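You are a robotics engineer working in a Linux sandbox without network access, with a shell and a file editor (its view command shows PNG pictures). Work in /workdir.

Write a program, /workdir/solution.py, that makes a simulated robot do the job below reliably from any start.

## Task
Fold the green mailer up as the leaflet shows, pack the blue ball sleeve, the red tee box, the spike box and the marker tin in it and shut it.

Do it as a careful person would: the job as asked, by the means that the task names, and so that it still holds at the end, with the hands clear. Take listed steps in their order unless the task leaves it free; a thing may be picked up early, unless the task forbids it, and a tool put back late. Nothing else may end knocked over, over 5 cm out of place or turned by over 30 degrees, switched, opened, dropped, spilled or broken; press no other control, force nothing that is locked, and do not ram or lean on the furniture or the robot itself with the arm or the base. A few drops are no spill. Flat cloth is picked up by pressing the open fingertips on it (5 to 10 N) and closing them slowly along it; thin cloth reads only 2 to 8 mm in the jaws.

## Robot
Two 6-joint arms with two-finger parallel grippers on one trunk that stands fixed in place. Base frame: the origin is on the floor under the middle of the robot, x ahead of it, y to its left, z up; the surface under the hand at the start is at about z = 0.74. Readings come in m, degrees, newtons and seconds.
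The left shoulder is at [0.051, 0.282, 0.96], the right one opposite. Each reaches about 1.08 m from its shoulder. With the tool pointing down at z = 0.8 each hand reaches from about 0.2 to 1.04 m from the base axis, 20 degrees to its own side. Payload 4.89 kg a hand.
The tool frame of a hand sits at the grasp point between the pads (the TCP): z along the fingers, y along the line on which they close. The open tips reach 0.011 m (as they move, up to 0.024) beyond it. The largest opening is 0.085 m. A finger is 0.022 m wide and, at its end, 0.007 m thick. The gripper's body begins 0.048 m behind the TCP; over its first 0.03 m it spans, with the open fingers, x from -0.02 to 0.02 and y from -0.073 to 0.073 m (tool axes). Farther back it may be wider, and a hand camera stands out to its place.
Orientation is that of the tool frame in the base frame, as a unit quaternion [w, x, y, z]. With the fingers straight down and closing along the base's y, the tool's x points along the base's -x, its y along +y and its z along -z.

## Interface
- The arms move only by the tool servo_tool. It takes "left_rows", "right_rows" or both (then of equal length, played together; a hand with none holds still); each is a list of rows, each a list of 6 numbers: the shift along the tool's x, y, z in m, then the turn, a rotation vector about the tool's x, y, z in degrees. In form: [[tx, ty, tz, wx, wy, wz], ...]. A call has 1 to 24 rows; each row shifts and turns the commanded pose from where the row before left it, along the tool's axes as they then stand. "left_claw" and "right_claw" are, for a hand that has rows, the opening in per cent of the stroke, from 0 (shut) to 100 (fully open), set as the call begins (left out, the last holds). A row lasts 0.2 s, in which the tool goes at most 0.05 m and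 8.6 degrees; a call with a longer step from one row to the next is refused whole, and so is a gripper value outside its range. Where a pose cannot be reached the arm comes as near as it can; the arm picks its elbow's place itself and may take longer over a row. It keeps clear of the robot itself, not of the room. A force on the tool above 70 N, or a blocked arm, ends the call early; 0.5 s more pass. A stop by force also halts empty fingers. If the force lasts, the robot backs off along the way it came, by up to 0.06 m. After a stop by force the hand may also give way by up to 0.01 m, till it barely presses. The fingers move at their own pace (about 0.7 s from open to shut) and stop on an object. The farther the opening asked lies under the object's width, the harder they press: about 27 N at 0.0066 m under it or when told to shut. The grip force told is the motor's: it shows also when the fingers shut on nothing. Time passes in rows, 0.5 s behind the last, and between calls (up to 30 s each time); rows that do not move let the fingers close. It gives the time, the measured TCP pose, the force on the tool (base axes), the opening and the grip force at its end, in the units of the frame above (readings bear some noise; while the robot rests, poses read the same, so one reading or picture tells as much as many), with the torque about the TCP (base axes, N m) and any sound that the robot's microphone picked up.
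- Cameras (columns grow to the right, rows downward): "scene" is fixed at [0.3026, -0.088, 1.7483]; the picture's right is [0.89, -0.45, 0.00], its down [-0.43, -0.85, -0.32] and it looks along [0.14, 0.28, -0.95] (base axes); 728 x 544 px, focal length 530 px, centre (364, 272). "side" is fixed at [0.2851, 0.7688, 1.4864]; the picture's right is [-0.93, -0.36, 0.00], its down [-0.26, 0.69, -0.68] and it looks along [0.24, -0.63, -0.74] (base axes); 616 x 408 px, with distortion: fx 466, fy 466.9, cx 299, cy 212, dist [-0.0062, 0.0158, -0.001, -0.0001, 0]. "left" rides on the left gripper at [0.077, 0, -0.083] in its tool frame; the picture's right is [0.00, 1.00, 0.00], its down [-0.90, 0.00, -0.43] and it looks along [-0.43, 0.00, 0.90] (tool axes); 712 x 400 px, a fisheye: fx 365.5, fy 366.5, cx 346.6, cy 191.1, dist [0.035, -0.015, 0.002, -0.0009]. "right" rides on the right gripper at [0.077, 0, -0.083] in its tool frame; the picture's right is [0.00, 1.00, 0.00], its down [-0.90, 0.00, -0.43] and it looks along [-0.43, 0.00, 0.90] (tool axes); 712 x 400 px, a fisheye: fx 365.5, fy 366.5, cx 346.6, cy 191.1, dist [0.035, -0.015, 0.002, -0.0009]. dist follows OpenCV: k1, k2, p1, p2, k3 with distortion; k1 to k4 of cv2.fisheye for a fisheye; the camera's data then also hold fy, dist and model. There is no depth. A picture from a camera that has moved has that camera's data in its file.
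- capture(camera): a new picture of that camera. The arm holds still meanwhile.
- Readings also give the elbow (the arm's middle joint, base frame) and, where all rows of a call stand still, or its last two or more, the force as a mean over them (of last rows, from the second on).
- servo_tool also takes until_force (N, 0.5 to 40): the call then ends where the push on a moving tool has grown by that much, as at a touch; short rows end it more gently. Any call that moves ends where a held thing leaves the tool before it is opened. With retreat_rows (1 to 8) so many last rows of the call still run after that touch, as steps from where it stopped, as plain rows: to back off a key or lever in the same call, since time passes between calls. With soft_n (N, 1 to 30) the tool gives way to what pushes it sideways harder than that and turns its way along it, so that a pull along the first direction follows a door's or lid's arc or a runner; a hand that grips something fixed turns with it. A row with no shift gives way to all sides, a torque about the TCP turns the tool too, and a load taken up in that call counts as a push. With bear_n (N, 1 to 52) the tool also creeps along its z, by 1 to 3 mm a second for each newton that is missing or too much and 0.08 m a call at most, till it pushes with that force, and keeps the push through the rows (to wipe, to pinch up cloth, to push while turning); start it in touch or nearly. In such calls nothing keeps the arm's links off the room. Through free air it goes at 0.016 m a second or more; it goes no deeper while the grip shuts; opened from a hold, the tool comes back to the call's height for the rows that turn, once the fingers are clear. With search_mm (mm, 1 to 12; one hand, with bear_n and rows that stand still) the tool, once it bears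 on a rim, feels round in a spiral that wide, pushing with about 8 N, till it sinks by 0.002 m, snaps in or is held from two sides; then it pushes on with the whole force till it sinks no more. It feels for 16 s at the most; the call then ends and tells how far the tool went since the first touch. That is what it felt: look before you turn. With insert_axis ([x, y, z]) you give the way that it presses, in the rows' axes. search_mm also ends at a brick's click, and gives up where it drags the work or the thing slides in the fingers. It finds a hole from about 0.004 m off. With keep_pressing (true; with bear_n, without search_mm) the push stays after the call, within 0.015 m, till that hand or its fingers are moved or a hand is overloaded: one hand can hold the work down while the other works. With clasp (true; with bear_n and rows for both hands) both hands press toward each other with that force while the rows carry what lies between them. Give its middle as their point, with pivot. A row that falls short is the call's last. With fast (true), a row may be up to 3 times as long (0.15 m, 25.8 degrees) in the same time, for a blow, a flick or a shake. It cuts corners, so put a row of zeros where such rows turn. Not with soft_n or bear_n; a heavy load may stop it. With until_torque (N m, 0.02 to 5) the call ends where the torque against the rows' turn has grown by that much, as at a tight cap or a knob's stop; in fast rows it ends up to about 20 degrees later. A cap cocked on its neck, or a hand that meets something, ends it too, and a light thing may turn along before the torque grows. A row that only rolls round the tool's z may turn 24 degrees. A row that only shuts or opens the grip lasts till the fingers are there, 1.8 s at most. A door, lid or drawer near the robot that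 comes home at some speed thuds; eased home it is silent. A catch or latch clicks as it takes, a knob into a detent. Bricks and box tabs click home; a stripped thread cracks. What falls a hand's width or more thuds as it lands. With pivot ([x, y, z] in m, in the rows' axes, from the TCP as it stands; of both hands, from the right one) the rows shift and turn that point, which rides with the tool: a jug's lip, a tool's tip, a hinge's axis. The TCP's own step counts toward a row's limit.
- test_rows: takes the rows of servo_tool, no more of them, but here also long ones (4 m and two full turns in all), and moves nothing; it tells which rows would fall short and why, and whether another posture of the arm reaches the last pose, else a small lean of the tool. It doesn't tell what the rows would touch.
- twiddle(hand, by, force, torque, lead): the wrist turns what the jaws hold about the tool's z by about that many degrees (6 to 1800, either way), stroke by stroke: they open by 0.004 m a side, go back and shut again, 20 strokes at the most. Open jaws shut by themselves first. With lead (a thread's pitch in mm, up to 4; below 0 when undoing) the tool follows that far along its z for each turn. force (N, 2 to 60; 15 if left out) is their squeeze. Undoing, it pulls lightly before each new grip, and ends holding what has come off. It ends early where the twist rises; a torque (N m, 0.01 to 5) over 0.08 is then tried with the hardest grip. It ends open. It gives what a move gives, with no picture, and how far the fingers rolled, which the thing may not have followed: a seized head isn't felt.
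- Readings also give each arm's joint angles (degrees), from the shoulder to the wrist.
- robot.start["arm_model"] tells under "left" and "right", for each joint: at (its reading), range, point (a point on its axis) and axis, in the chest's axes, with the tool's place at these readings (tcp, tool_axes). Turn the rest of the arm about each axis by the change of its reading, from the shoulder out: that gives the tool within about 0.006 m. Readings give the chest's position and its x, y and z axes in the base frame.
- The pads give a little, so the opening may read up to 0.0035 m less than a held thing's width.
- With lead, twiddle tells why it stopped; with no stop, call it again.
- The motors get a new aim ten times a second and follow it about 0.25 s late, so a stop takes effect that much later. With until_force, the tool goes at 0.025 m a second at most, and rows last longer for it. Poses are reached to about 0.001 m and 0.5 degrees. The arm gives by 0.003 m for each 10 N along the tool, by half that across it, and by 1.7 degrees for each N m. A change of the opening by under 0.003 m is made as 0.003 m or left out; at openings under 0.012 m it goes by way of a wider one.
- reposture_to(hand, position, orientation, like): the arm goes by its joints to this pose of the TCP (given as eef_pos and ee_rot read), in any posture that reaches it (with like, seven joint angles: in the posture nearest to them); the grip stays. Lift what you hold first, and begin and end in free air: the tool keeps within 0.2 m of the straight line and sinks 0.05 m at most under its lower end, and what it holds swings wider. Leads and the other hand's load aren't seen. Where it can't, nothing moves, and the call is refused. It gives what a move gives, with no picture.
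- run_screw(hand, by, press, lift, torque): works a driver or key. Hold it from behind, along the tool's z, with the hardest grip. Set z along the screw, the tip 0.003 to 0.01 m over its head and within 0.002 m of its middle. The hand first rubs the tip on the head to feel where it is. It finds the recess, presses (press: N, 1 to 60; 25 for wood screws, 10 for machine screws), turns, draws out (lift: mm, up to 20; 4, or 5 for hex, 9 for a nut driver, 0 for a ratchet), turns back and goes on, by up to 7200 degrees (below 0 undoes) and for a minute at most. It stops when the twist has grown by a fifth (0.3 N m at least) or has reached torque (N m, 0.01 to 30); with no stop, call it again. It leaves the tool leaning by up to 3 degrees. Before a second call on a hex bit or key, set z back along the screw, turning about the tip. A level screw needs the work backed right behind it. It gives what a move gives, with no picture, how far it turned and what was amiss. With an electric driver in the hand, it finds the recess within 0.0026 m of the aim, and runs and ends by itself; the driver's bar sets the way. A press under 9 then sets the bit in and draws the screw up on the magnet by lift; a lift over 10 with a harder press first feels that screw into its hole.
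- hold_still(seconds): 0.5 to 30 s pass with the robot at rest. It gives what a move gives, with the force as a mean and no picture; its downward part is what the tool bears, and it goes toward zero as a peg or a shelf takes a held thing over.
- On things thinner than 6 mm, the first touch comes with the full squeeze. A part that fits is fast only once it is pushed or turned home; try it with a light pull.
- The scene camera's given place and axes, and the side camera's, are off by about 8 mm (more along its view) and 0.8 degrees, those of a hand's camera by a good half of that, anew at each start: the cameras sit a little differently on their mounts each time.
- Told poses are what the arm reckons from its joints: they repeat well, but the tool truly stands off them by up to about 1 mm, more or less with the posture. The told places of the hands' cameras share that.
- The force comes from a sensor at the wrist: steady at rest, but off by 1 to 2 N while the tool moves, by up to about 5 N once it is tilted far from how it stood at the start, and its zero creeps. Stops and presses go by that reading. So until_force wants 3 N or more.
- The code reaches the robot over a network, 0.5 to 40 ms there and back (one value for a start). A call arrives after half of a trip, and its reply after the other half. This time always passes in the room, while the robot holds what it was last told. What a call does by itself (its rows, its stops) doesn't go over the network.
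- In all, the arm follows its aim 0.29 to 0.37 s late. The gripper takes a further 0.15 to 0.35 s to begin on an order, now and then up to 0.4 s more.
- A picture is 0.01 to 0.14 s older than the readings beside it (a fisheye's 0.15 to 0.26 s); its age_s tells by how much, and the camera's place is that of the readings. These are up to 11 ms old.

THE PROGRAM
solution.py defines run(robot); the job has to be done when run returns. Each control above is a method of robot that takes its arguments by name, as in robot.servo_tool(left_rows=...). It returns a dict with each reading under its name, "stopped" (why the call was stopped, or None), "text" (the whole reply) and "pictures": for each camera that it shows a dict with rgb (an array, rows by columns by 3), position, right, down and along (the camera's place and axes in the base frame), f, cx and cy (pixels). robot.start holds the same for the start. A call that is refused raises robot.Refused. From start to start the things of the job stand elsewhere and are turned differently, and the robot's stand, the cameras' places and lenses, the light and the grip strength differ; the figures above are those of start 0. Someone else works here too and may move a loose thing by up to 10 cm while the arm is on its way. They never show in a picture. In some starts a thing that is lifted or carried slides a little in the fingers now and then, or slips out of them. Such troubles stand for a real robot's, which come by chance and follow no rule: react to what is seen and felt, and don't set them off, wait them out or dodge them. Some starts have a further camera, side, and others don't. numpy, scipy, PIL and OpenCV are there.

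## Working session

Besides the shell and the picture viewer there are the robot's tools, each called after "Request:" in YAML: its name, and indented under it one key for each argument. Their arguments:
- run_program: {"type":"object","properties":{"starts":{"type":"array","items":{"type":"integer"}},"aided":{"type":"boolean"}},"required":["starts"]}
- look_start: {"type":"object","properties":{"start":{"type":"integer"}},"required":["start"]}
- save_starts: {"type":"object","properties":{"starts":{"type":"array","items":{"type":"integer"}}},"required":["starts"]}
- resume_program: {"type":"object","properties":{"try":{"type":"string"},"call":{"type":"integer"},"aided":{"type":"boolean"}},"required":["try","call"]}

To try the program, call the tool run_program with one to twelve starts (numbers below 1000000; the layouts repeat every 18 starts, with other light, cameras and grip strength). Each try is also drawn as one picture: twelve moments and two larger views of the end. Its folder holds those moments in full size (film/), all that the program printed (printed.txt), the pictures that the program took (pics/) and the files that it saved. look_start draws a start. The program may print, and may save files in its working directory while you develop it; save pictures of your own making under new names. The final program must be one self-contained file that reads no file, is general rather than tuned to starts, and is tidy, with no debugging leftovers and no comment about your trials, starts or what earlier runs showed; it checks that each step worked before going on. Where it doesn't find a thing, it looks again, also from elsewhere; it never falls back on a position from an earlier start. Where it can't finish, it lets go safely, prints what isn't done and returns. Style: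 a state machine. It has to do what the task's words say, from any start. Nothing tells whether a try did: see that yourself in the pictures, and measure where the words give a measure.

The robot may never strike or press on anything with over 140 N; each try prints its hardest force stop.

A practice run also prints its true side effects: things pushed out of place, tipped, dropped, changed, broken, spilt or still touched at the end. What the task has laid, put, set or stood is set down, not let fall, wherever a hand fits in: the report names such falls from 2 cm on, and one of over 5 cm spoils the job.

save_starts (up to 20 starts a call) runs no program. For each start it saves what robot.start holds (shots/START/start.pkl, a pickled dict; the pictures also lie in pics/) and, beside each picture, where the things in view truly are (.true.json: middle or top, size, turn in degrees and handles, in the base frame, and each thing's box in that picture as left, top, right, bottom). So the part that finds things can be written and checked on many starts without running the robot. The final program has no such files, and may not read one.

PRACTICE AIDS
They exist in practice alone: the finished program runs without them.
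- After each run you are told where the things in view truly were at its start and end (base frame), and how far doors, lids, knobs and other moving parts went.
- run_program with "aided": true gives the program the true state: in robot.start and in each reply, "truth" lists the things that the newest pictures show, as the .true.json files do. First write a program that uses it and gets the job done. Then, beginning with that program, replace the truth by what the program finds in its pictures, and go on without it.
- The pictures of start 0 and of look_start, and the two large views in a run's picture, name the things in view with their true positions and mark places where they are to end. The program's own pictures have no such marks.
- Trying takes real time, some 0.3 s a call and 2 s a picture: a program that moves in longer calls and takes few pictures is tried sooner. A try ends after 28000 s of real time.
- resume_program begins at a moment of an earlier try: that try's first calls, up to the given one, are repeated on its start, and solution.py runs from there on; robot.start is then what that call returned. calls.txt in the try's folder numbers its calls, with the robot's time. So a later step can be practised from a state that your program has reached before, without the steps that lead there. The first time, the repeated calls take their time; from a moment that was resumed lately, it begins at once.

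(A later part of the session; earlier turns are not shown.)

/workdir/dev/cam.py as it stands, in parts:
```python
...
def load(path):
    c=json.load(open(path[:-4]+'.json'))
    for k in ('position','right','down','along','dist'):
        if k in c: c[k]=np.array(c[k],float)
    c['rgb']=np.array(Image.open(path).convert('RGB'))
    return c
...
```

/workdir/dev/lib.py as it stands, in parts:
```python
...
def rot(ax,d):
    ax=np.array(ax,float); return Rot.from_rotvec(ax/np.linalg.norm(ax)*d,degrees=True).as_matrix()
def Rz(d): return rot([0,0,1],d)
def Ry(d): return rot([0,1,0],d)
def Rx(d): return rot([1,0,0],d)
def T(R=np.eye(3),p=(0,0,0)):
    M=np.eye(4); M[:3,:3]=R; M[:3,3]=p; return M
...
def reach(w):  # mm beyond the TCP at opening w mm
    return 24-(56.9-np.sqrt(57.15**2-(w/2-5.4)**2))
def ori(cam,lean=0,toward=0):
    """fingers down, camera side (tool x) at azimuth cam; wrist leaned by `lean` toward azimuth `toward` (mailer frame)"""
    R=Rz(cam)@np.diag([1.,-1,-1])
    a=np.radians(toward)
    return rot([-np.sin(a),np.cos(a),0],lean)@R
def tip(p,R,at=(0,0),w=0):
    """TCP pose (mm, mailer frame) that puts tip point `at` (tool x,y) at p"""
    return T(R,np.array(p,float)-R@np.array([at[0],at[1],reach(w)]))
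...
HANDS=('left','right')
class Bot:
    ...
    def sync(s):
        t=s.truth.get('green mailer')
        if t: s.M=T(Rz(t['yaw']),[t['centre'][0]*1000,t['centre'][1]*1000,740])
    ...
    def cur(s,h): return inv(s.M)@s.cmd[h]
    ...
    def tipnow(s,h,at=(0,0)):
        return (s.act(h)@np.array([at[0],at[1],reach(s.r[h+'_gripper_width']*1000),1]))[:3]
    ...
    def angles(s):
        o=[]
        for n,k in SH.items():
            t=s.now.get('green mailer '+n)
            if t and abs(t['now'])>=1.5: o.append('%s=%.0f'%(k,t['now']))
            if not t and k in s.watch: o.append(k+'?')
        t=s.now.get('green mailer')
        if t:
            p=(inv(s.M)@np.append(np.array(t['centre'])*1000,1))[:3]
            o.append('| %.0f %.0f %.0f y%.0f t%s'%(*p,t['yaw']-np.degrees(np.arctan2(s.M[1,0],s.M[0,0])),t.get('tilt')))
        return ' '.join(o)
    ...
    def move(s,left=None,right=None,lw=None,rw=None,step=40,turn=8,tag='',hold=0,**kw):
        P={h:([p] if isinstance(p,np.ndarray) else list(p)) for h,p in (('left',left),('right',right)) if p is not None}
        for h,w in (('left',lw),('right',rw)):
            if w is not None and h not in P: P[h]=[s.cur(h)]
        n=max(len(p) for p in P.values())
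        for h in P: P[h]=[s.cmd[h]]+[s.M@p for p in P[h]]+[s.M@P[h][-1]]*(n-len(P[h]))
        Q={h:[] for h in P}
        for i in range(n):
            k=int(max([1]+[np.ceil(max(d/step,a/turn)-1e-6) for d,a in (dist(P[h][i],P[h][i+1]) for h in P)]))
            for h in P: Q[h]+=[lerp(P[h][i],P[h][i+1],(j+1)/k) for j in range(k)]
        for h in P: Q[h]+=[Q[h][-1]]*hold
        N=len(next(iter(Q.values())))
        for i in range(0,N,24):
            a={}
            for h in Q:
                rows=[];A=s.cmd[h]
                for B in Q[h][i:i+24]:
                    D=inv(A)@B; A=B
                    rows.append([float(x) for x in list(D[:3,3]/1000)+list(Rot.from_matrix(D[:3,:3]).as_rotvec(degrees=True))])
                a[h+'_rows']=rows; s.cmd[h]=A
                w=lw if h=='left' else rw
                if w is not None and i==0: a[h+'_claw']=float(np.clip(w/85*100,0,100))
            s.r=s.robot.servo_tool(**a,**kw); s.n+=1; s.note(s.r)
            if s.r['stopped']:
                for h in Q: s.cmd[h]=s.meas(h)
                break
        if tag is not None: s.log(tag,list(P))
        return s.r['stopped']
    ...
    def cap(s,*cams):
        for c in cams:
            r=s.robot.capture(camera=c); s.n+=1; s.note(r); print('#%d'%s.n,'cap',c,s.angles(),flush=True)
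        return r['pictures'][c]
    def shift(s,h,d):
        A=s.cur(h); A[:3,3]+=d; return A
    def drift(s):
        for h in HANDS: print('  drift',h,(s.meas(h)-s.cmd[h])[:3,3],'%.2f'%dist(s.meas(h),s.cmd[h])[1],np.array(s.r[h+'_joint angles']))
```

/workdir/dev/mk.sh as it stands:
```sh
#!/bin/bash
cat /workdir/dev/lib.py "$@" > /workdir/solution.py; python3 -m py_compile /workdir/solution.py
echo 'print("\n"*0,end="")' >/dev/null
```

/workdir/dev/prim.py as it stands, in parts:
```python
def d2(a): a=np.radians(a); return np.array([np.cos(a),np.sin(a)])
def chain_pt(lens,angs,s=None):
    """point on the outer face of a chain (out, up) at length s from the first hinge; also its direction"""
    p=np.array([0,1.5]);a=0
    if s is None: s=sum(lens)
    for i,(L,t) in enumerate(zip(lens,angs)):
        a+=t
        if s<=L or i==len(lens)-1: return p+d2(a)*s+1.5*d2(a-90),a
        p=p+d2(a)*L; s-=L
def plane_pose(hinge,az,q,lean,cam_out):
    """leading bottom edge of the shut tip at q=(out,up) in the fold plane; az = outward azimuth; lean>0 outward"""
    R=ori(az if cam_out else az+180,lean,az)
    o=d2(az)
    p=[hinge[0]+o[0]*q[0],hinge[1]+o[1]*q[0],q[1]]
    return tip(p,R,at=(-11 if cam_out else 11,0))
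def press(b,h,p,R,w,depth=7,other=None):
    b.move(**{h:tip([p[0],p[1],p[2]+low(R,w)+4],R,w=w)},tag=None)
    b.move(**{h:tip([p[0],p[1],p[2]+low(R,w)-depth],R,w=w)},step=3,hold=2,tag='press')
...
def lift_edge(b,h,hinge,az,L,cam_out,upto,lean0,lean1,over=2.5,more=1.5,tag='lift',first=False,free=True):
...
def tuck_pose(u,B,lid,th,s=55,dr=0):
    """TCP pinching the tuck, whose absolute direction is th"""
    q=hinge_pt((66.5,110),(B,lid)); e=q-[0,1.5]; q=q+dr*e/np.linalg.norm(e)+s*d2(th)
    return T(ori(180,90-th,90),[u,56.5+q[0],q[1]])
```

View /workdir/v/a.png

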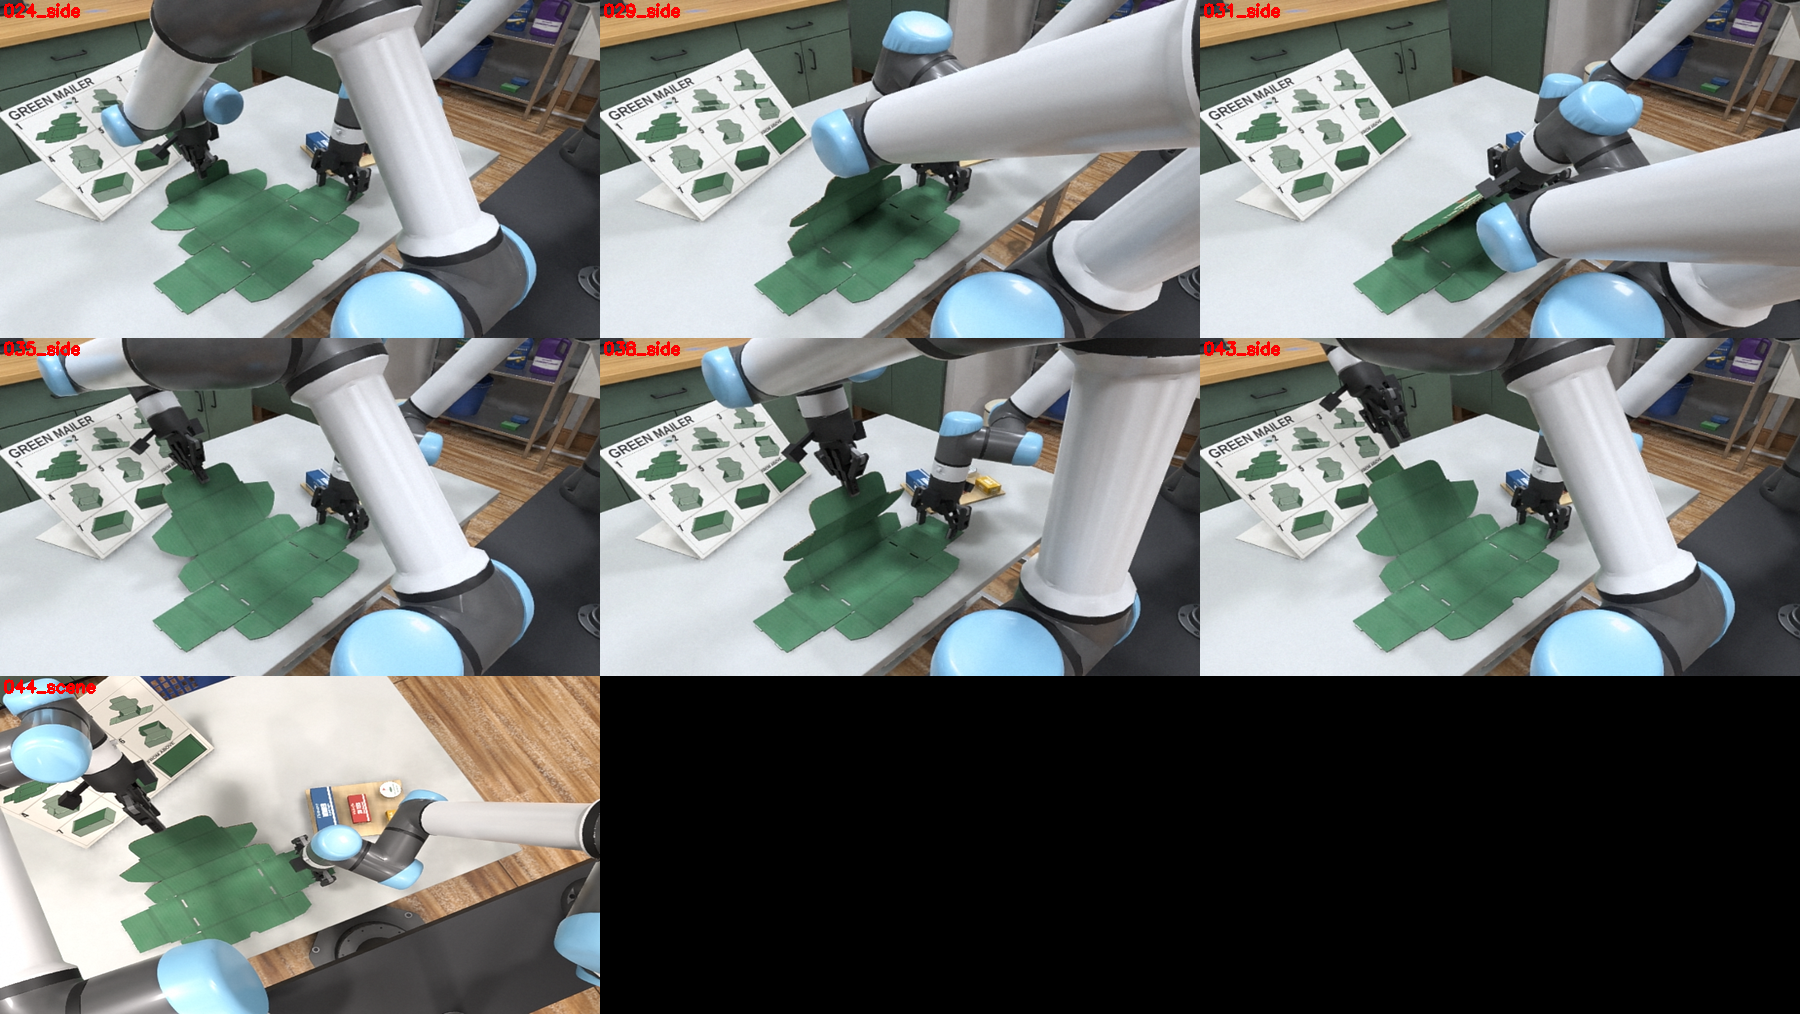

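```bash
cd /workdir/dev; cat > model.py <<'EOF'
def mirror(P): return [(-u,v) for u,v in P][::-1]
def flipv(P): return [(u,-v) for u,v in P][::-1]
def rect(u0,u1,v0,v1): return [(u0,v0),(u1,v0),(u1,v1),(u0,v1)]
EAR=[(97.5,59.5),(149,59.5),(149,104),(124,118),(97.5,120)]
WING=[(90,125),(104,129),(118,138),(132,152),(146,173),(146,205),(90,226)]
PANELS={'base':(None,None,None,rect(-100.5,100.5,-56.5,56.5)),
 'F':('base',(0,-56.5),(0,-1),rect(-97.5,97.5,-121.5,-56.5)),
 'B':('base',(0,56.5),(0,1),rect(-97.5,97.5,56.5,123)),
 'lid':('B',(0,123),(0,1),rect(-90,90,123,233)),
 'tuck':('lid',(0,233),(0,1),[(-84.5,233),(84.5,233),(84.5,275),(79,287),(67,292),(-67,292),(-79,287),(-84.5,275)])}
for _s,_k in ((1,'R'),(-1,'L')):
    _m=(lambda P:P) if _s>0 else mirror
    PANELS['eB'+_k]=('B',(97.5*_s,0),(_s,0),_m(EAR))
    PANELS['eF'+_k]=('F',(97.5*_s,0),(_s,0),_m(flipv(EAR)))
    PANELS['w'+_k]=('lid',(90*_s,0),(_s,0),_m(WING))
    PANELS['o'+_k]=('base',(100.5*_s,0),(_s,0),_m(rect(100.5,168,-57.5,57.5)))
    PANELS['t'+_k]=('o'+_k,(168*_s,0),(_s,0),_m(rect(168,175,-56,56)))
    PANELS['i'+_k]=('t'+_k,(175*_s,0),(_s,0),_m([(175,-54),(237.5,-50.5),(237.5,50.5),(175,54)]))
def frames(A):
    """4x4 of each panel: flat blank coordinates (u,v,0 = mid-plane) -> mailer frame"""
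    F={}
    for n,(par,p,o,poly) in PANELS.items():
        if par is None: F[n]=T(p=(0,0,1.5)); continue
        R=rot([o[1],-o[0],0],A.get(n,0)+1e-9); p=np.array([p[0],p[1],0.])
        F[n]=F[par]@T(R,p-R@p)
    return F
def pt(A,n,u,v,h=0): return (frames(A)[n]@[u,v,h,1])[:3]
EOF
cat > geo.py <<'EOF'
import numpy as np, pickle, json, cv2
exec(open('/workdir/dev/lib.py').read()); exec(open('/workdir/dev/model.py').read())
def boxpts(x,y,z,step=4):
    g=[np.linspace(a,b,max(2,int(abs(b-a)/step)+1)) for a,b in (x,y,z)]
    G=np.stack(np.meshgrid(*g,indexing='ij'),-1); m=np.zeros(G.shape[:3],bool)
    m[[0,-1]]=1;m[:,[0,-1]]=1;m[:,:,[0,-1]]=1
    return G[m]
def bar(a,b,r,hx):
    a=np.array(a,float);b=np.array(b,float);L=np.linalg.norm(b-a);d=(b-a)/L;n=np.array([-d[1],d[0]])
    P=boxpts((-hx,hx),(-r,r),(-r*.7,L+r*.7),5); q=a+P[:,1:2]*n+P[:,2:3]*d
    return np.c_[P[:,0],q]
def cyl(r,z0,z1,step=8):
    a=np.linspace(0,2*np.pi,int(2*np.pi*r/step),endpoint=False)
    return np.array([[r*np.cos(t),r*np.sin(t),z] for z in np.arange(z0,z1+1,step) for t in a])
_H={}
def hand(w):
    """dict part -> points in tool frame"""
    w=round(w)
    if w in _H: return _H[w]
    yf=w/2+7.5; zf=reach(w)-44.5; q=np.radians(46*(1-w/85)-7); de=(30.6+31.7*np.cos(q),54.9-138.4+31.7*np.sin(q))
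    pad=boxpts((-11,11),(w/2,w/2+7),(zf+7,zf+44.5),3.5)
    link=np.vstack([bar((yf,zf),(yf+18,zf-6.5),6,13.5),bar((w/2+8,zf+16),(yf+6,zf),4,11),bar((yf+18,zf-6.5),de,5.5,13),bar((30.6,-83.5),de,6,13),bar((13.2,-77.5),(yf,zf),5,19.5)])
    body=np.vstack([cyl(37.5,-142,-104),boxpts((-30,30),(-42,42),(-104,-76),6),boxpts((-19,19),(-20,20),(-76,-64),6)])
    c=boxpts((-21,21),(-21,21),(-24,2),6)@Ry(-25.5).T+[77,0,-83]
    cam=np.vstack([c,boxpts((35,85),(-6,6),(-118,-104),6)])
    m=np.array([1,-1,1])
    _H[w]={'pad+':pad,'pad-':pad*m,'link':np.vstack([link,link*m]),'body':np.vstack([body,cyl(45,-290,-142,12)]),'cam':cam}
    return _H[w]
def panel_dist(P,Tn,poly):
    Q=(P-Tn[:3,3])@Tn[:3,:3]; poly=np.array(poly,float); e=np.roll(poly,-1,0)-poly
    n=np.c_[e[:,1],-e[:,0]]; n/=np.linalg.norm(n,axis=1)[:,None]
    d=((Q[:,None,:2]-poly)*n).sum(-1).max(1); h=abs(Q[:,2])-1.5
    return np.where((d<0)&(h<0),np.maximum(d,h),np.hypot(np.maximum(d,0),np.maximum(h,0)))
def clear(X,w,A,lim=12,skip=()):
    out={};F=frames(A)
    for part,P in hand(w).items():
        P=P@X[:3,:3].T+X[:3,3]
        for n in PANELS:
            if n in skip: continue
            d=panel_dist(P,F[n],PANELS[n][3]).min()
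            if d<lim: out[part+':'+n]=round(d,1)
        if P[:,2].min()<lim: out[part+':table']=round(P[:,2].min(),1)
    return out
def handhand(X,w,Y,v):
    from scipy.spatial import cKDTree
    P=np.vstack(list(hand(w).values()))@X[:3,:3].T+X[:3,3];Q=np.vstack(list(hand(v).values()))@Y[:3,:3].T+Y[:3,3]
    return cKDTree(P).query(Q[::2])[0].min()
def draw(A,hands,views=((0,0),(90,0),(0,90),(35,30)),sc=1.0,c=(0,0,90),size=(460,400)):
    ims=[]
    for az,el in views:
        R=Rz(az); r=R@[1,0,0]; f=R@Rx(-el)@[0,1,0]; up=np.cross(r,f)
        pr=lambda P:np.c_[size[0]/2+sc*(P-c)@r,size[1]/2-sc*(P-c)@up].astype(np.int32)
        im=np.full((size[1],size[0],3),255,np.uint8)
        for (X,w),col in zip(hands,((200,0,0),(0,0,200),(200,120,0),(120,0,200))):
            for p in pr(np.vstack(list(hand(w).values()))@X[:3,:3].T+X[:3,3]):
                if 0<=p[0]<size[0] and 0<=p[1]<size[1]: im[p[1],p[0]]=col
        for n,Tn in frames(A).items():
            P=np.array([[u,v,0] for u,v in PANELS[n][3]])@Tn[:3,:3].T+Tn[:3,3]
            cv2.polylines(im,[pr(P)],True,(0,140,0),1,cv2.LINE_AA)
        ims.append(im)
    return np.hstack(ims)
# ---- arm
_S=pickle.load(open('/workdir/shots/4/start.pkl','rb'))['arm_model']
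def arm_fk(h,q):
    m=_S[h]; G=np.eye(4); pts=[];ax=[]
    for i in range(7):
        p=np.array(m['point'][i])*1000+[0,0,960]; a=np.array(m['axis'][i])
        pts.append((G@np.append(p,1))[:3]); ax.append(G[:3,:3]@a)
        if i==2: continue
        R=rot(a,q[i]-m['at'][i]+1e-12); G=G@T(R,p-R@p)
    return G@T(np.array(m['tool_axes']).T,np.array(m['tcp'])*1000+[0,0,960]),np.array(pts),np.array(ax)
def arm_ik(h,X):
    """joint angles in the start's posture, or None"""
    s=1 if h=='left' else -1
    z=X[:3,2]; W=X[:3,3]-242.1*z; d=W[:2]-[60,420*s]; r=np.hypot(*d)
    if r<135: return None
    az=np.arctan2(d[1],d[0])+s*np.arcsin(134/r)
    e=np.array([np.cos(az),np.sin(az),0]); n=np.array([-e[1],e[0],0])
    a=np.cross(z,n); a=a/np.linalg.norm(a)
    P=W-100*a; x=(P-[60,420*s,0])@e; y=P[2]-960; D=np.hypot(x,y)
    c=(D*D-425**2-392.2**2)/(2*425*392.2)
    if abs(c)>1: return None
    el=np.arccos(c); sh=np.arctan2(x,y)-np.arctan2(392.2*np.sin(el),425+392.2*np.cos(el))
    w1=np.degrees(sh+el-np.arctan2(-a[2],a@e))
    w2=90+s*np.degrees(np.arcsin(z@n))
    q=np.array([-s*np.degrees(az),np.degrees(sh),0,np.degrees(el),w1,w2,0])
    Y=arm_fk(h,q)[0]; D=Y[:3,:3].T@X[:3,:3]; q[6]=-s*np.degrees(np.arctan2(D[1,0],D[0,0]))
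    return q
if __name__=='__main__':
    for h in HANDS:
        for q in ([10,20,0,90,100,70,30],[35.8,34.3,0,112.6,153,81.6,-53.7],[2.7,34.3,0,61,59.2,88.4,-87.8]):
            X=arm_fk(h,q)[0]; print(h,q,arm_ik(h,X))
    from PIL import Image
    Image.fromarray(draw(dict(B=90,F=90,eBL=90,eFL=90,oL=90,tL=60,iL=60),[(tip([-50,0,45],ori(-90),w=55),55),(tip([195,0,3],ori(0,10,0)),0)])).save('/workdir/v/a.png')
EOF
python3 geo.py; python3 - <<'EOF'
import json,glob
for s in range(18):
    o={}
    for f in glob.glob(f'/workdir/shots/{s}/pics/*.true.json'):
        d=json.load(open(f))
        for t in d:
            if t['name'] in('green mailer','mailer leaflet','prize goods board'): o[t['name']]=(t['centre'][:2],t['yaw'])
    print(s,*[o.get(k) for k in ('green mailer','prize goods board','mailer leaflet')])
EOF
```

```text
left [10, 20, 0, 90, 100, 70, 30] [ 10.  20.   0.  90. 100.  70.  30.]
left [35.8, 34.3, 0, 112.6, 153, 81.6, -53.7] [ 35.8  34.3   0.  112.6 153.   81.6 -53.7]
left [2.7, 34.3, 0, 61, 59.2, 88.4, -87.8] [  2.7  34.3   0.   61.   59.2  88.4 -87.8]
right [10, 20, 0, 90, 100, 70, 30] [ 10.  20.   0.  90. 100.  70.  30.]
right [35.8, 34.3, 0, 112.6, 153, 81.6, -53.7] [ 35.8  34.3   0.  112.6 153.   81.6 -53.7]
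right [2.7, 34.3, 0, 61, 59.2, 88.4, -87.8] [  2.7  34.3   0.   61.   59.2  88.4 -87.8]Traceback (most recent call last):
  File "<stdin>", line 7, in <module>
TypeError: string indices must be integers, not 'str'
```

View /workdir/v/a.png

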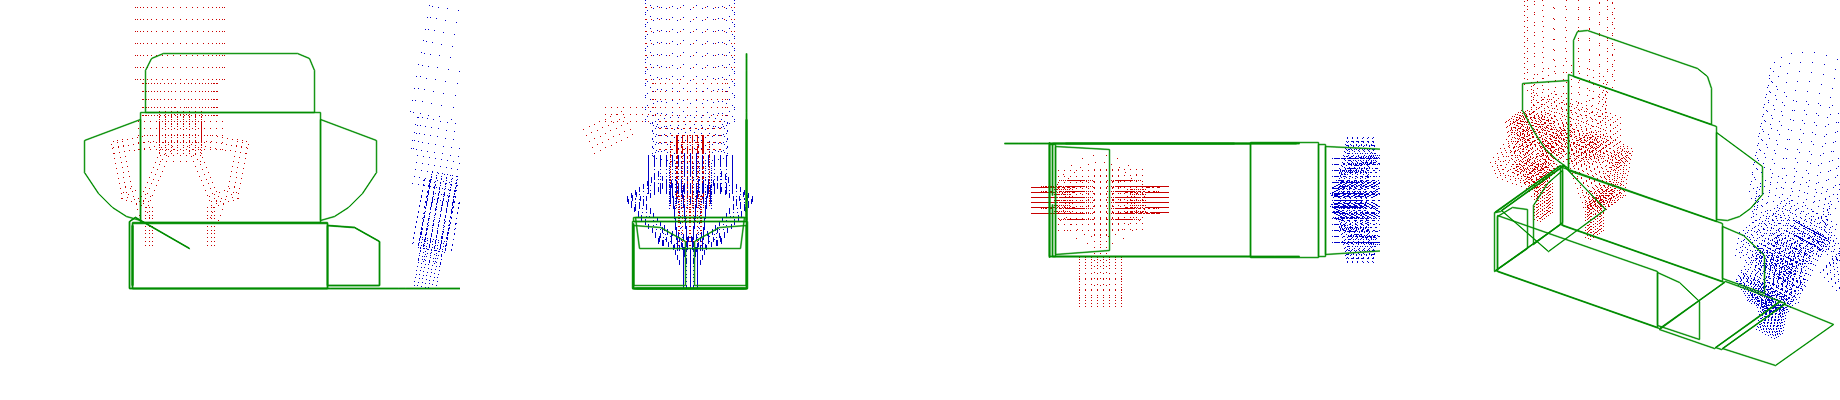

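```bash
cd /workdir/dev; python3 - <<'EOF'
import json,glob,pickle
L={}
for s in range(18):
    o={}
    for f in glob.glob(f'/workdir/shots/{s}/pics/*.true.json'):
        d=json.load(open(f))
        d=d if isinstance(d,list) else [v for v in d.values() if isinstance(v,list)][0]
        for t in d:
            o[t['name']]=t
    L[s]=o
    print(s,*[(o[k]['centre'][:2],o[k]['yaw']) if k in o else None for k in ('green mailer','prize goods board','mailer leaflet')])
pickle.dump(L,open('layouts.pkl','wb'))
EOF
cat > ear_search.py <<'EOF'
from geo import *
import itertools
# right back ear: finger tip touches outer face at s from hinge; find orientation with best clearance
def contact_pose(A,n,u,v,R,gap=0):
    """shut hand, orientation R, pad touching the outer face of panel n with the tip centre aimed at (u,v)"""
    Tn=frames(A)[n]; X=tip((Tn@[u,v,0,1])[:3],R)
    nn=Tn[:3,2]; P=np.vstack([hand(0)['pad+'],hand(0)['pad-']])
    for k in range(60):
        Q=P@X[:3,:3].T+X[:3,3]
        if panel_dist(Q,Tn,PANELS[n][3]).min()>=gap: break
        X[:3,3]-=nn*0.7
    return X
for e in (0,30,60,90,120,145):
    A=dict(B=86,F=88,eBR=e,lid=2,tuck=10); res=[]
    for lean in (0,20,30,40,50):
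      for tw in ((0,) if lean==0 else (0,-30,-60,-90,-120)):
        for cam in range(-180,180,45):
            R=ori(cam,lean,tw); X=contact_pose(A,'eBR',137,88,R)
            c=clear(X,0,A,lim=40); c={k:v for k,v in c.items() if k not in('pad+:eBR','pad-:eBR') and not k.endswith(('table','oR','base','tR','iR'))or k[:3]=='cam'}
            k=min(c,key=c.get); res.append((c[k],lean,tw,cam,k))
    res.sort(reverse=True)
    print(e)
    for lean in (0,20,30,40,50): print('   ',[(float(r[0]),)+r[1:] for r in res if r[1]==lean][:4])
EOF
time python3 ear_search.py
```

```text
0 ([0.405, 0.245], -118.0) ([0.531, -0.115], -6.0) None
1 ([0.414, 0.267], -76.0) ([0.434, -0.168], 96.0) ([0.864, 0.252], -87.0)
2 ([0.414, 0.206], -100.0) None ([0.836, 0.23], -76.0)
3 ([0.351, 0.211], -108.0) ([0.462, -0.12], -82.0) ([0.879, 0.145], -91.0)
4 ([0.429, 0.252], -90.0) ([0.524, -0.119], -19.0) None
5 ([0.448, 0.218], -102.0) None ([0.946, -0.007], -102.0)
6 ([0.471, 0.28], -88.0) ([0.52, -0.095], -59.0) None
7 ([0.51, 0.203], -98.0) ([0.466, -0.201], 2.0) None
8 ([0.457, 0.269], -91.0) ([0.491, -0.124], -97.0) None
9 ([0.772, 0.101], -166.0) ([0.488, -0.073], 36.0) None
10 ([0.714, 0.184], -117.0) None None
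11 ([0.376, 0.224], -86.0) ([0.427, -0.133], -83.0) None
12 ([0.408, 0.099], -85.0) ([0.452, -0.269], 127.0) ([0.833, 0.102], -76.0)
13 ([0.419, 0.223], -110.0) ([0.38, -0.155], -93.0) ([0.846, 0.133], -87.0)
14 ([0.358, 0.204], -77.0) ([0.461, -0.112], -62.0) ([0.867, 0.242], -89.0)
15 ([0.433, 0.178], -137.0) ([0.408, -0.158], -98.0) None
16 ([0.356, 0.177], -124.0) None ([0.822, 0.18], -97.0)
17 ([0.514, 0.324], -105.0) ([0.453, -0.067], -111.0) None
0
    [(-0.3, 0, 0, 90, 'link:wR'), (-0.3, 0, 0, -90, 'link:wR'), (-1.3, 0, 0, 45, 'link:wR'), (-1.3, 0, 0, -135, 'link:wR')]
    [(-0.0, 20, 0, 45, 'body:wR'), (-0.0, 20, 0, -135, 'body:wR'), (-0.6, 20, 0, 90, 'link:wR'), (-0.6, 20, 0, -90, 'link:wR')]
    [(4.0, 30, 0, 0, 'link:eBR'), (3.7, 30, 0, 45, 'link:eBR'), (3.7, 30, 0, -135, 'link:eBR'), (0.4, 30, -30, 0, 'link:eBR')]
    [(3.9, 40, 0, 135, 'link:eBR'), (3.9, 40, 0, -45, 'link:eBR'), (3.8, 40, 0, 0, 'link:eBR'), (3.8, 40, 0, -180, 'link:eBR')]
    [(6.7, 50, 0, 45, 'link:eBR'), (6.7, 50, 0, -135, 'link:eBR'), (6.3, 50, 0, 90, 'link:eBR'), (6.3, 50, 0, -90, 'link:eBR')]
30
    [(-1.0, 0, 0, 90, 'body:wR'), (-1.0, 0, 0, -90, 'body:wR'), (-1.4, 0, 0, 135, 'body:wR'), (-1.4, 0, 0, 45, 'link:wR')]
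    [(2.6, 20, -30, -45, 'link:eBR'), (0.7, 20, 0, 135, 'body:wR'), (0.7, 20, 0, -45, 'body:wR'), (-0.0, 20, -30, 135, 'cam:wR')]
    [(7.4, 30, 0, 0, 'link:eBR'), (7.2, 30, 0, 135, 'link:eBR'), (7.2, 30, 0, -45, 'link:eBR'), (4.1, 30, -30, 90, 'link:eBR')]
    [(11.6, 40, 0, 45, 'link:eBR'), (11.6, 40, 0, -135, 'link:eBR'), (9.1, 40, 0, 0, 'link:eBR'), (9.1, 40, 0, -180, 'link:eBR')]
    [(14.2, 50, 0, 45, 'link:eBR'), (14.2, 50, 0, -135, 'link:eBR'), (11.4, 50, 0, 135, 'link:eBR'), (11.4, 50, 0, 90, 'link:eBR')]
60
    [(0.4, 0, 0, 90, 'body:lid'), (0.4, 0, 0, -90, 'body:lid'), (-0.9, 0, 0, -45, 'body:wR'), (-1.4, 0, 0, 45, 'link:wR')]
    [(6.6, 20, -30, 90, 'link:eBR'), (6.6, 20, -30, -90, 'link:eBR'), (4.9, 20, -30, -45, 'link:eBR'), (4.1, 20, -60, 90, 'link:eBR')]
    [(9.2, 30, 0, -45, 'link:eBR'), (7.8, 30, -30, 90, 'link:eBR'), (7.8, 30, -30, -90, 'link:eBR'), (7.4, 30, 0, 0, 'body:wR')]
    [(14.4, 40, 0, 0, 'link:eBR'), (13.9, 40, 0, -180, 'cam:wR'), (13.7, 40, 0, 90, 'body:wR'), (13.7, 40, 0, -90, 'body:wR')]
    [(16.8, 50, 0, 0, 'link:eBR'), (16.8, 50, 0, -180, 'link:eBR'), (16.2, 50, 0, 90, 'link:eBR'), (16.2, 50, 0, -90, 'link:eBR')]
90
    [(0.3, 0, 0, -90, 'link:eBR'), (0.1, 0, 0, 90, 'body:tuck'), (-0.9, 0, 0, -45, 'link:wR'), (-1.0, 0, 0, 0, 'link:lid')]
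    [(8.7, 20, -30, -45, 'link:eBR'), (7.1, 20, -60, 45, 'link:eBR'), (7.1, 20, -60, -135, 'link:eBR'), (6.9, 20, -60, -45, 'link:eBR')]
    [(12.0, 30, -30, 45, 'link:eBR'), (12.0, 30, -30, -45, 'link:eBR'), (12.0, 30, -30, -135, 'link:eBR'), (10.8, 30, 0, -45, 'body:wR')]
    [(15.6, 40, 0, -45, 'link:eBR'), (15.4, 40, -30, 0, 'link:wR'), (15.4, 40, -30, -180, 'link:wR'), (15.0, 40, -30, 45, 'link:eBR')]
    [(17.9, 50, 0, -45, 'link:eBR'), (17.7, 50, 0, 0, 'link:wR'), (17.7, 50, 0, -180, 'link:wR'), (17.7, 50, -30, 45, 'link:eBR')]
120
    [(-1.2, 0, 0, 45, 'link:lid'), (-1.2, 0, 0, 0, 'link:lid'), (-1.2, 0, 0, -135, 'link:lid'), (-1.2, 0, 0, -180, 'link:lid')]
    [(11.6, 20, -60, -45, 'link:eBR'), (9.4, 20, -60, -135, 'link:eBR'), (8.9, 20, -60, 0, 'link:eBR'), (8.9, 20, -60, -180, 'link:eBR')]
    [(15.4, 30, -30, -45, 'link:eBR'), (14.1, 30, -60, 135, 'link:eBR'), (14.1, 30, -60, -45, 'link:eBR'), (12.6, 30, -30, 45, 'link:eBR')]
    [(18.0, 40, -30, -45, 'link:eBR'), (15.9, 40, -30, 45, 'link:eBR'), (15.9, 40, -30, -135, 'link:eBR'), (14.8, 40, -30, -90, 'link:eBR')]
    [(18.0, 50, -30, -90, 'link:eBR'), (16.7, 50, 0, -45, 'body:wR'), (15.4, 50, -30, -45, 'link:F'), (14.3, 50, -30, 135, 'cam:wR')]
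145
    [(-1.2, 0, 0, -90, 'body:tuck'), (-1.4, 0, 0, 90, 'body:tuck'), (-1.5, 0, 0, 135, 'link:wR'), (-1.5, 0, 0, 45, 'link:lid')]
    [(10.8, 20, -60, -90, 'link:eBR'), (10.1, 20, -90, -90, 'link:eBR'), (9.3, 20, -90, -45, 'link:eBR'), (9.2, 20, -60, -45, 'link:eBR')]
    [(13.9, 30, -60, -90, 'link:eBR'), (13.4, 30, -60, -45, 'link:eBR'), (12.9, 30, -90, -90, 'link:eBR'), (12.3, 30, -90, 135, 'link:F')]
    [(16.9, 40, -60, -90, 'link:eBR'), (15.4, 40, -90, 90, 'link:eBR'), (15.4, 40, -90, -90, 'link:eBR'), (15.0, 40, -30, -45, 'link:eBR')]
    [(17.2, 50, -30, -90, 'link:eBR'), (12.9, 50, -30, -45, 'cam:eFR'), (10.6, 50, -90, 90, 'link:F'), (10.6, 50, -90, -90, 'link:F')]
real	0m14.402s
user	0m14.586s
sys	0m0.016s
```

```bash
cd /workdir/dev; python3 - <<'EOF'
s=open('lib.py').read()
s=s.replace("if s.r['stopped']:\n","if s.r['stopped'] or 'out of reach' in s.r['text']:\n")
s=s.replace("if t and abs(t['now'])>=1.5","if t and abs(t['now'])>=2.5")
open('lib.py','w').write(s)
EOF
cat >> prim.py <<'EOF'
def keys(f,K,n=4):
    P=[]
    for k0,k1 in zip(K[:-1],K[1:]):
        for s in np.linspace(0,1,n+1)[1:]: P.append(f(*(np.array(k0,float)*(1-s)+np.array(k1,float)*s)))
    return P
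def hold_on(b,h,p,R,w,depth,z=90):
    b.move(**{h:[b.shift(h,[0,0,max(0,z-b.tipnow(h)[2])]),tip([p[0],p[1],z],R,w=w)],h[0]+'w':w},tag=None)
    press(b,h,[p[0],p[1],3],R,w,depth)
def up(b,h,z=120): b.move(**{h:b.shift(h,[0,0,max(0,z-b.tipnow(h)[2])])},tag=None)
def ear_pose(s,f,e,wall=88,gap=0,r=40,z=24):
    """s=+1 right, f=+1 back"""
    Tn=frames({'B':wall,'F':wall,('eB' if f>0 else 'eF')+('R' if s>0 else 'L'):e})[('eB' if f>0 else 'eF')+('R' if s>0 else 'L')]
    p=(Tn@[s*(97.5+r),f*(56.5+z),-1.5-gap,1])[:3]; n=-Tn[:3,2]
    k=np.clip((e-80)/65,0,1)
    if f>0: lean,tw,cam=38-8*k,-55*k,-45-45*k
    else: lean,tw,cam=20,0,-45-45*k
    if s<0: tw,cam=180-tw,180-cam
    R=ori(cam,lean,tw)
    return tip(p+n*(abs(n@R[:,0])*11+abs(n@R[:,1])*7),R)
def ear(b,h,s,f,upto=148):
    E=lambda e,gap=0:ear_pose(s,f,e,gap=gap)
    A=E(0,10); pre=A.copy(); pre[:3,3]+=[s*45,0,0]; hi=pre.copy(); hi[2,3]+=90
    b.move(**{h:[hi,pre,A]},tag=None)
    b.move(**{h:keys(E,[(0,),(upto,)],15)},hold=2,tag='ear')
    P=keys(E,[(upto,0),(85,6)],6); Q=P[-1].copy(); Q[:3,3]+=[s*30,0,0]; Z=Q.copy(); Z[2,3]+=90
    b.move(**{h:P+[Q,Z]},tag='off')
EOF
cat > e5.py <<'EOF'
def run(robot):
    b=Bot(robot)
    # front wall
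    H=(20,-56.5)
    b.move(right=plane_pose(H,-90,[72,80],-20,True),left=tip([10,45,90],ori(135,35,135)),lw=0,rw=0,tag='go')
    press(b,'left',[20,45,3],ori(135,35,135),0,12)
    H=(28,-56.5)
    lift_edge(b,'right',H,-90,65,True,24,-20,-20,first=True)
    lift_edge(b,'right',H,-90,65,True,56,-10,-10,free=False)
    def FP(a,s,lean): return plane_pose(H,-90,chain_pt([65],[a],s)[0],lean,True)
    def FE(a,drop): return plane_pose(H,-90,chain_pt([65],[a],65)[0]-[0,drop],0,True)
    b.move(right=[plane_pose(H,-90,[66,50],0,True),plane_pose(H,-90,[66,12],0,True)],tag='re')
    b.move(right=keys(FE,[(25,16),(90,14)],8)+keys(FP,[(90,51,0),(137,53,5)],6),hold=2,tag='F')
    b.move(right=keys(FP,[(137,53,5),(75,56,10)],6),tag='back')
    up(b,'right',130);up(b,'left',130); b.cap('side');b.sync()
    # tuck
    H=(-20,56.5); R2=ori(-45,35,-45)
    b.move(left=plane_pose(H,90,[235.5+6,130],0,False),right=tip([-10,160,130],R2),tag='go')
    press(b,'right',[-10,160,3],R2,0,12)
    lift_edge(b,'left',(-20,233),90,60,False,24,-20,-20,first=True)
    lift_edge(b,'left',(-20,233),90,60,False,56,-10,-10)
    RR=ori(0,10,0); V=ori(180); u=20; w=70
    b.move(right=[b.shift('right',[0,0,110]),tip([195,0,120],RR,w=80)],rw=80,left=[b.shift('left',[0,0,30]),tip([u,296-w/2,80],V,w=w)],lw=w,tag='go')
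    press(b,'right',[195,0,3],RR,80,9); b.sync()
    b.move(left=[tip([u,296-w/2,10],V,w=w)],tag='down')
    f=lambda a,dz:tip([u,233+60*np.cos(np.radians(a))+1.5-w/2,1.5+60*np.sin(np.radians(a))-dz],V,w=w)
    b.move(left=keys(f,[(20,12),(25,17),(85,25)],5),step=8,hold=1,tag='raise')
    b.move(left=tuck_pose(u,0,0,90),lw=0,hold=5,tag='pinch')
    TP=lambda *a,**k:tuck_pose(u,*a,**k)
    b.move(left=keys(TP,[(0,0,90),(15,6,90),(60,8,92)]),hold=1,tag='a')
    b.move(left=keys(TP,[(60,8,92),(105,8,105)],6),hold=2,tag='b')
    b.cap('side')
    b.move(left=keys(TP,[(105,8,105),(58,2,68)],6),hold=2,tag='c')
    b.move(lw=50,hold=4,tag='open')
    X=b.cur('left'); X[:3,3]-=X[:3,2]*50
    b.move(left=X,tag='up')
    b.cap('side')
    # push the back wall
    H=(-30,56.5)
    def BP(a,s,lean,gap=0): return plane_pose(H,90,chain_pt([66.5],[a],s)[0]+gap*d2(a-90),lean,False)
EOF
cat > t1.py <<'EOF'
from geo import *
exec(open('prim.py').read())
for B in (50,58,65):
  A=dict(B=B,lid=2,tuck=12,F=88); res=[]
  for u in (-30,-60,-85):
    for lean in (40,50,55,60):
      for tw in (90,110,130,150):
        for cam in range(-180,180,30):
            R=ori(cam,lean,tw); Tn=frames(A)['B']; n=-Tn[:3,2]
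            X=tip((Tn@[u,56.5+58,-1.5,1])[:3]+n*(abs(n@R[:,0])*11+abs(n@R[:,1])*7),R)
            c=clear(X,0,A,lim=60); c={k:v for k,v in c.items() if not k.startswith('pad')}
            k=min(c,key=c.get); res.append((float(c[k]),u,lean,tw,cam,k))
  res.sort(reverse=True)
  for lean in (40,50,55,60): print(B,[r for r in res if r[2]==lean][:4])
for s,f in ((1,1),(1,-1),(-1,1)):
  for e in (0,30,60,90,120,148):
    n=('eB' if f>0 else 'eF')+('R' if s>0 else 'L')
    print(n,e,{k:float(v) for k,v in clear(ear_pose(s,f,e),0,{'B':88,'F':88,'lid':2,'tuck':12,n:e},lim=10).items()})
EOF
time python3 t1.py
```

```text
50 [(-1.4, -30, 40, 90, 0, 'link:lid'), (-1.4, -30, 40, 90, -180, 'link:lid'), (-1.4, -60, 40, 90, 0, 'link:lid'), (-1.4, -60, 40, 90, -180, 'link:lid')]
50 [(-0.1, -30, 50, 90, 90, 'link:lid'), (-0.1, -30, 50, 90, -90, 'link:lid'), (-0.1, -60, 50, 90, 90, 'link:lid'), (-0.1, -60, 50, 90, -90, 'link:lid')]
50 [(3.5, -30, 55, 90, 90, 'link:lid'), (3.5, -60, 55, 90, 90, 'link:lid'), (3.5, -85, 55, 90, 90, 'link:lid'), (1.6, -30, 55, 110, 90, 'link:lid')]
50 [(5.1, -85, 60, 110, -90, 'link:lid'), (4.0, -30, 60, 90, 120, 'link:lid'), (4.0, -30, 60, 90, 90, 'cam:table'), (4.0, -30, 60, 90, 60, 'link:lid')]
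58 [(-1.4, -30, 40, 110, 0, 'link:lid'), (-1.4, -30, 40, 90, 0, 'link:lid'), (-1.4, -30, 40, 90, -180, 'link:lid'), (-1.4, -60, 40, 110, 0, 'link:lid')]
58 [(5.7, -30, 50, 90, 90, 'link:lid'), (5.7, -60, 50, 90, 90, 'link:lid'), (5.7, -85, 50, 90, 90, 'link:lid'), (3.8, -30, 50, 110, 90, 'link:lid')]
58 [(9.3, -30, 55, 90, 90, 'link:lid'), (9.3, -60, 55, 90, 90, 'link:lid'), (9.3, -85, 55, 90, 90, 'link:lid'), (7.3, -30, 55, 110, 90, 'link:lid')]
58 [(10.7, -85, 60, 110, -90, 'link:lid'), (10.5, -30, 60, 90, 120, 'link:lid'), (10.5, -30, 60, 90, 90, 'cam:table'), (10.5, -30, 60, 90, 60, 'link:lid')]
65 [(3.5, -30, 40, 90, 90, 'link:lid'), (3.5, -60, 40, 90, 90, 'link:lid'), (3.5, -85, 40, 90, 90, 'link:lid'), (1.9, -30, 40, 110, 90, 'link:lid')]
65 [(10.7, -30, 50, 90, 90, 'link:lid'), (10.7, -60, 50, 90, 90, 'link:lid'), (10.7, -85, 50, 90, 90, 'link:lid'), (8.8, -30, 50, 110, 90, 'link:lid')]
65 [(12.9, -30, 55, 90, 90, 'link:lid'), (12.9, -60, 55, 90, 90, 'link:lid'), (12.9, -85, 55, 90, 90, 'link:lid'), (11.6, -30, 55, 110, 90, 'link:lid')]
65 [(14.7, -30, 60, 90, 90, 'link:lid'), (14.7, -60, 60, 90, 90, 'link:lid'), (14.7, -85, 60, 90, 90, 'link:lid'), (13.3, -30, 60, 110, 90, 'link:lid')]
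eBR 0 {'pad+:eBR': -0.3, 'pad-:eBR': 4.8, 'link:eBR': 0.7}
eBR 30 {'pad+:eBR': -0.0, 'pad-:eBR': 6.3, 'link:eBR': 7.0}
eBR 60 {'pad+:eBR': -0.0, 'pad-:eBR': 5.9, 'link:eBR': 9.5}
eBR 90 {'pad+:eBR': -0.0, 'pad-:eBR': 4.6}
eBR 120 {'pad+:eBR': 0.0, 'pad-:eBR': 4.0}
eBR 148 {'pad+:eBR': -0.0, 'pad-:eBR': 3.1}
eFR 0 {'pad+:eFR': 4.0, 'pad-:eFR': -0.9, 'link:eFR': 0.5}
eFR 30 {'pad+:eFR': 1.9, 'pad-:eFR': 0.0, 'link:eFR': 4.5}
eFR 60 {'pad+:eFR': -0.0, 'pad-:eFR': 1.6, 'link:eFR': 6.0}
eFR 90 {'pad+:eFR': 0.0, 'pad-:eFR': 5.2, 'link:eFR': 5.5}
eFR 120 {'pad+:eFR': 0.0, 'pad-:eFR': 6.4, 'link:eFR': 4.1}
eFR 148 {'pad+:eFR': -0.0, 'pad-:eFR': 3.4, 'link:eFR': 3.2}
eBL 0 {'pad+:eBL': 4.8, 'pad-:eBL': -0.3, 'link:eBL': 0.7}
eBL 30 {'pad+:eBL': 6.3, 'pad-:eBL': -0.0, 'link:eBL': 7.0}
eBL 60 {'pad+:eBL': 5.9, 'pad-:eBL': -0.0, 'link:eBL': 9.5}
eBL 90 {'pad+:eBL': 4.6, 'pad-:eBL': -0.0}
eBL 120 {'pad+:eBL': 4.0, 'pad-:eBL': 0.0}
eBL 148 {'pad+:eBL': 3.1, 'pad-:eBL': -0.0}
real	0m20.761s
user	0m20.780s
sys	0m0.084s
```

```bash
cd /workdir/dev; python3 - <<'EOF'
s=open('e5.py').read()
i=s.index("    b.move(left=keys(TP,[(60,8,92),(105")
s=s[:i]+'''    b.move(left=keys(TP,[(60,8,92),(105,6,92)],6),hold=1,tag='b')
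    b.move(left=keys(TP,[(105,6,92),(137,6,95)],6),hold=2,tag='c')
    b.cap('side')
    b.move(left=keys(TP,[(137,6,95),(86,2,90)],6),hold=2,tag='d')
    b.move(lw=50,hold=4,tag='open')
    b.move(left=b.shift('left',[0,0,60]),tag='up')
    b.cap('side'); b.sync()
    b.move(left=[b.shift('left',[-220,0,0])],lw=0,tag=None)
    ear(b,'left',-1,1); ear(b,'left',-1,-1)
    b.cap('side')
    up(b,'right',120)
    hold_on(b,'left',[-195,0],ori(180,10,180),80,9); b.sync()
    b.move(rw=0,tag=None)
    ear(b,'right',1,1); ear(b,'right',1,-1)
    b.cap('side','scene','right')
    b.drift()
'''
s=s.replace("u=20; w=70","u=40; w=70")
open('e5.py','w').write(s)
EOF
./mk.sh model.py prim.py e5.py
```

```text
(no output)
```

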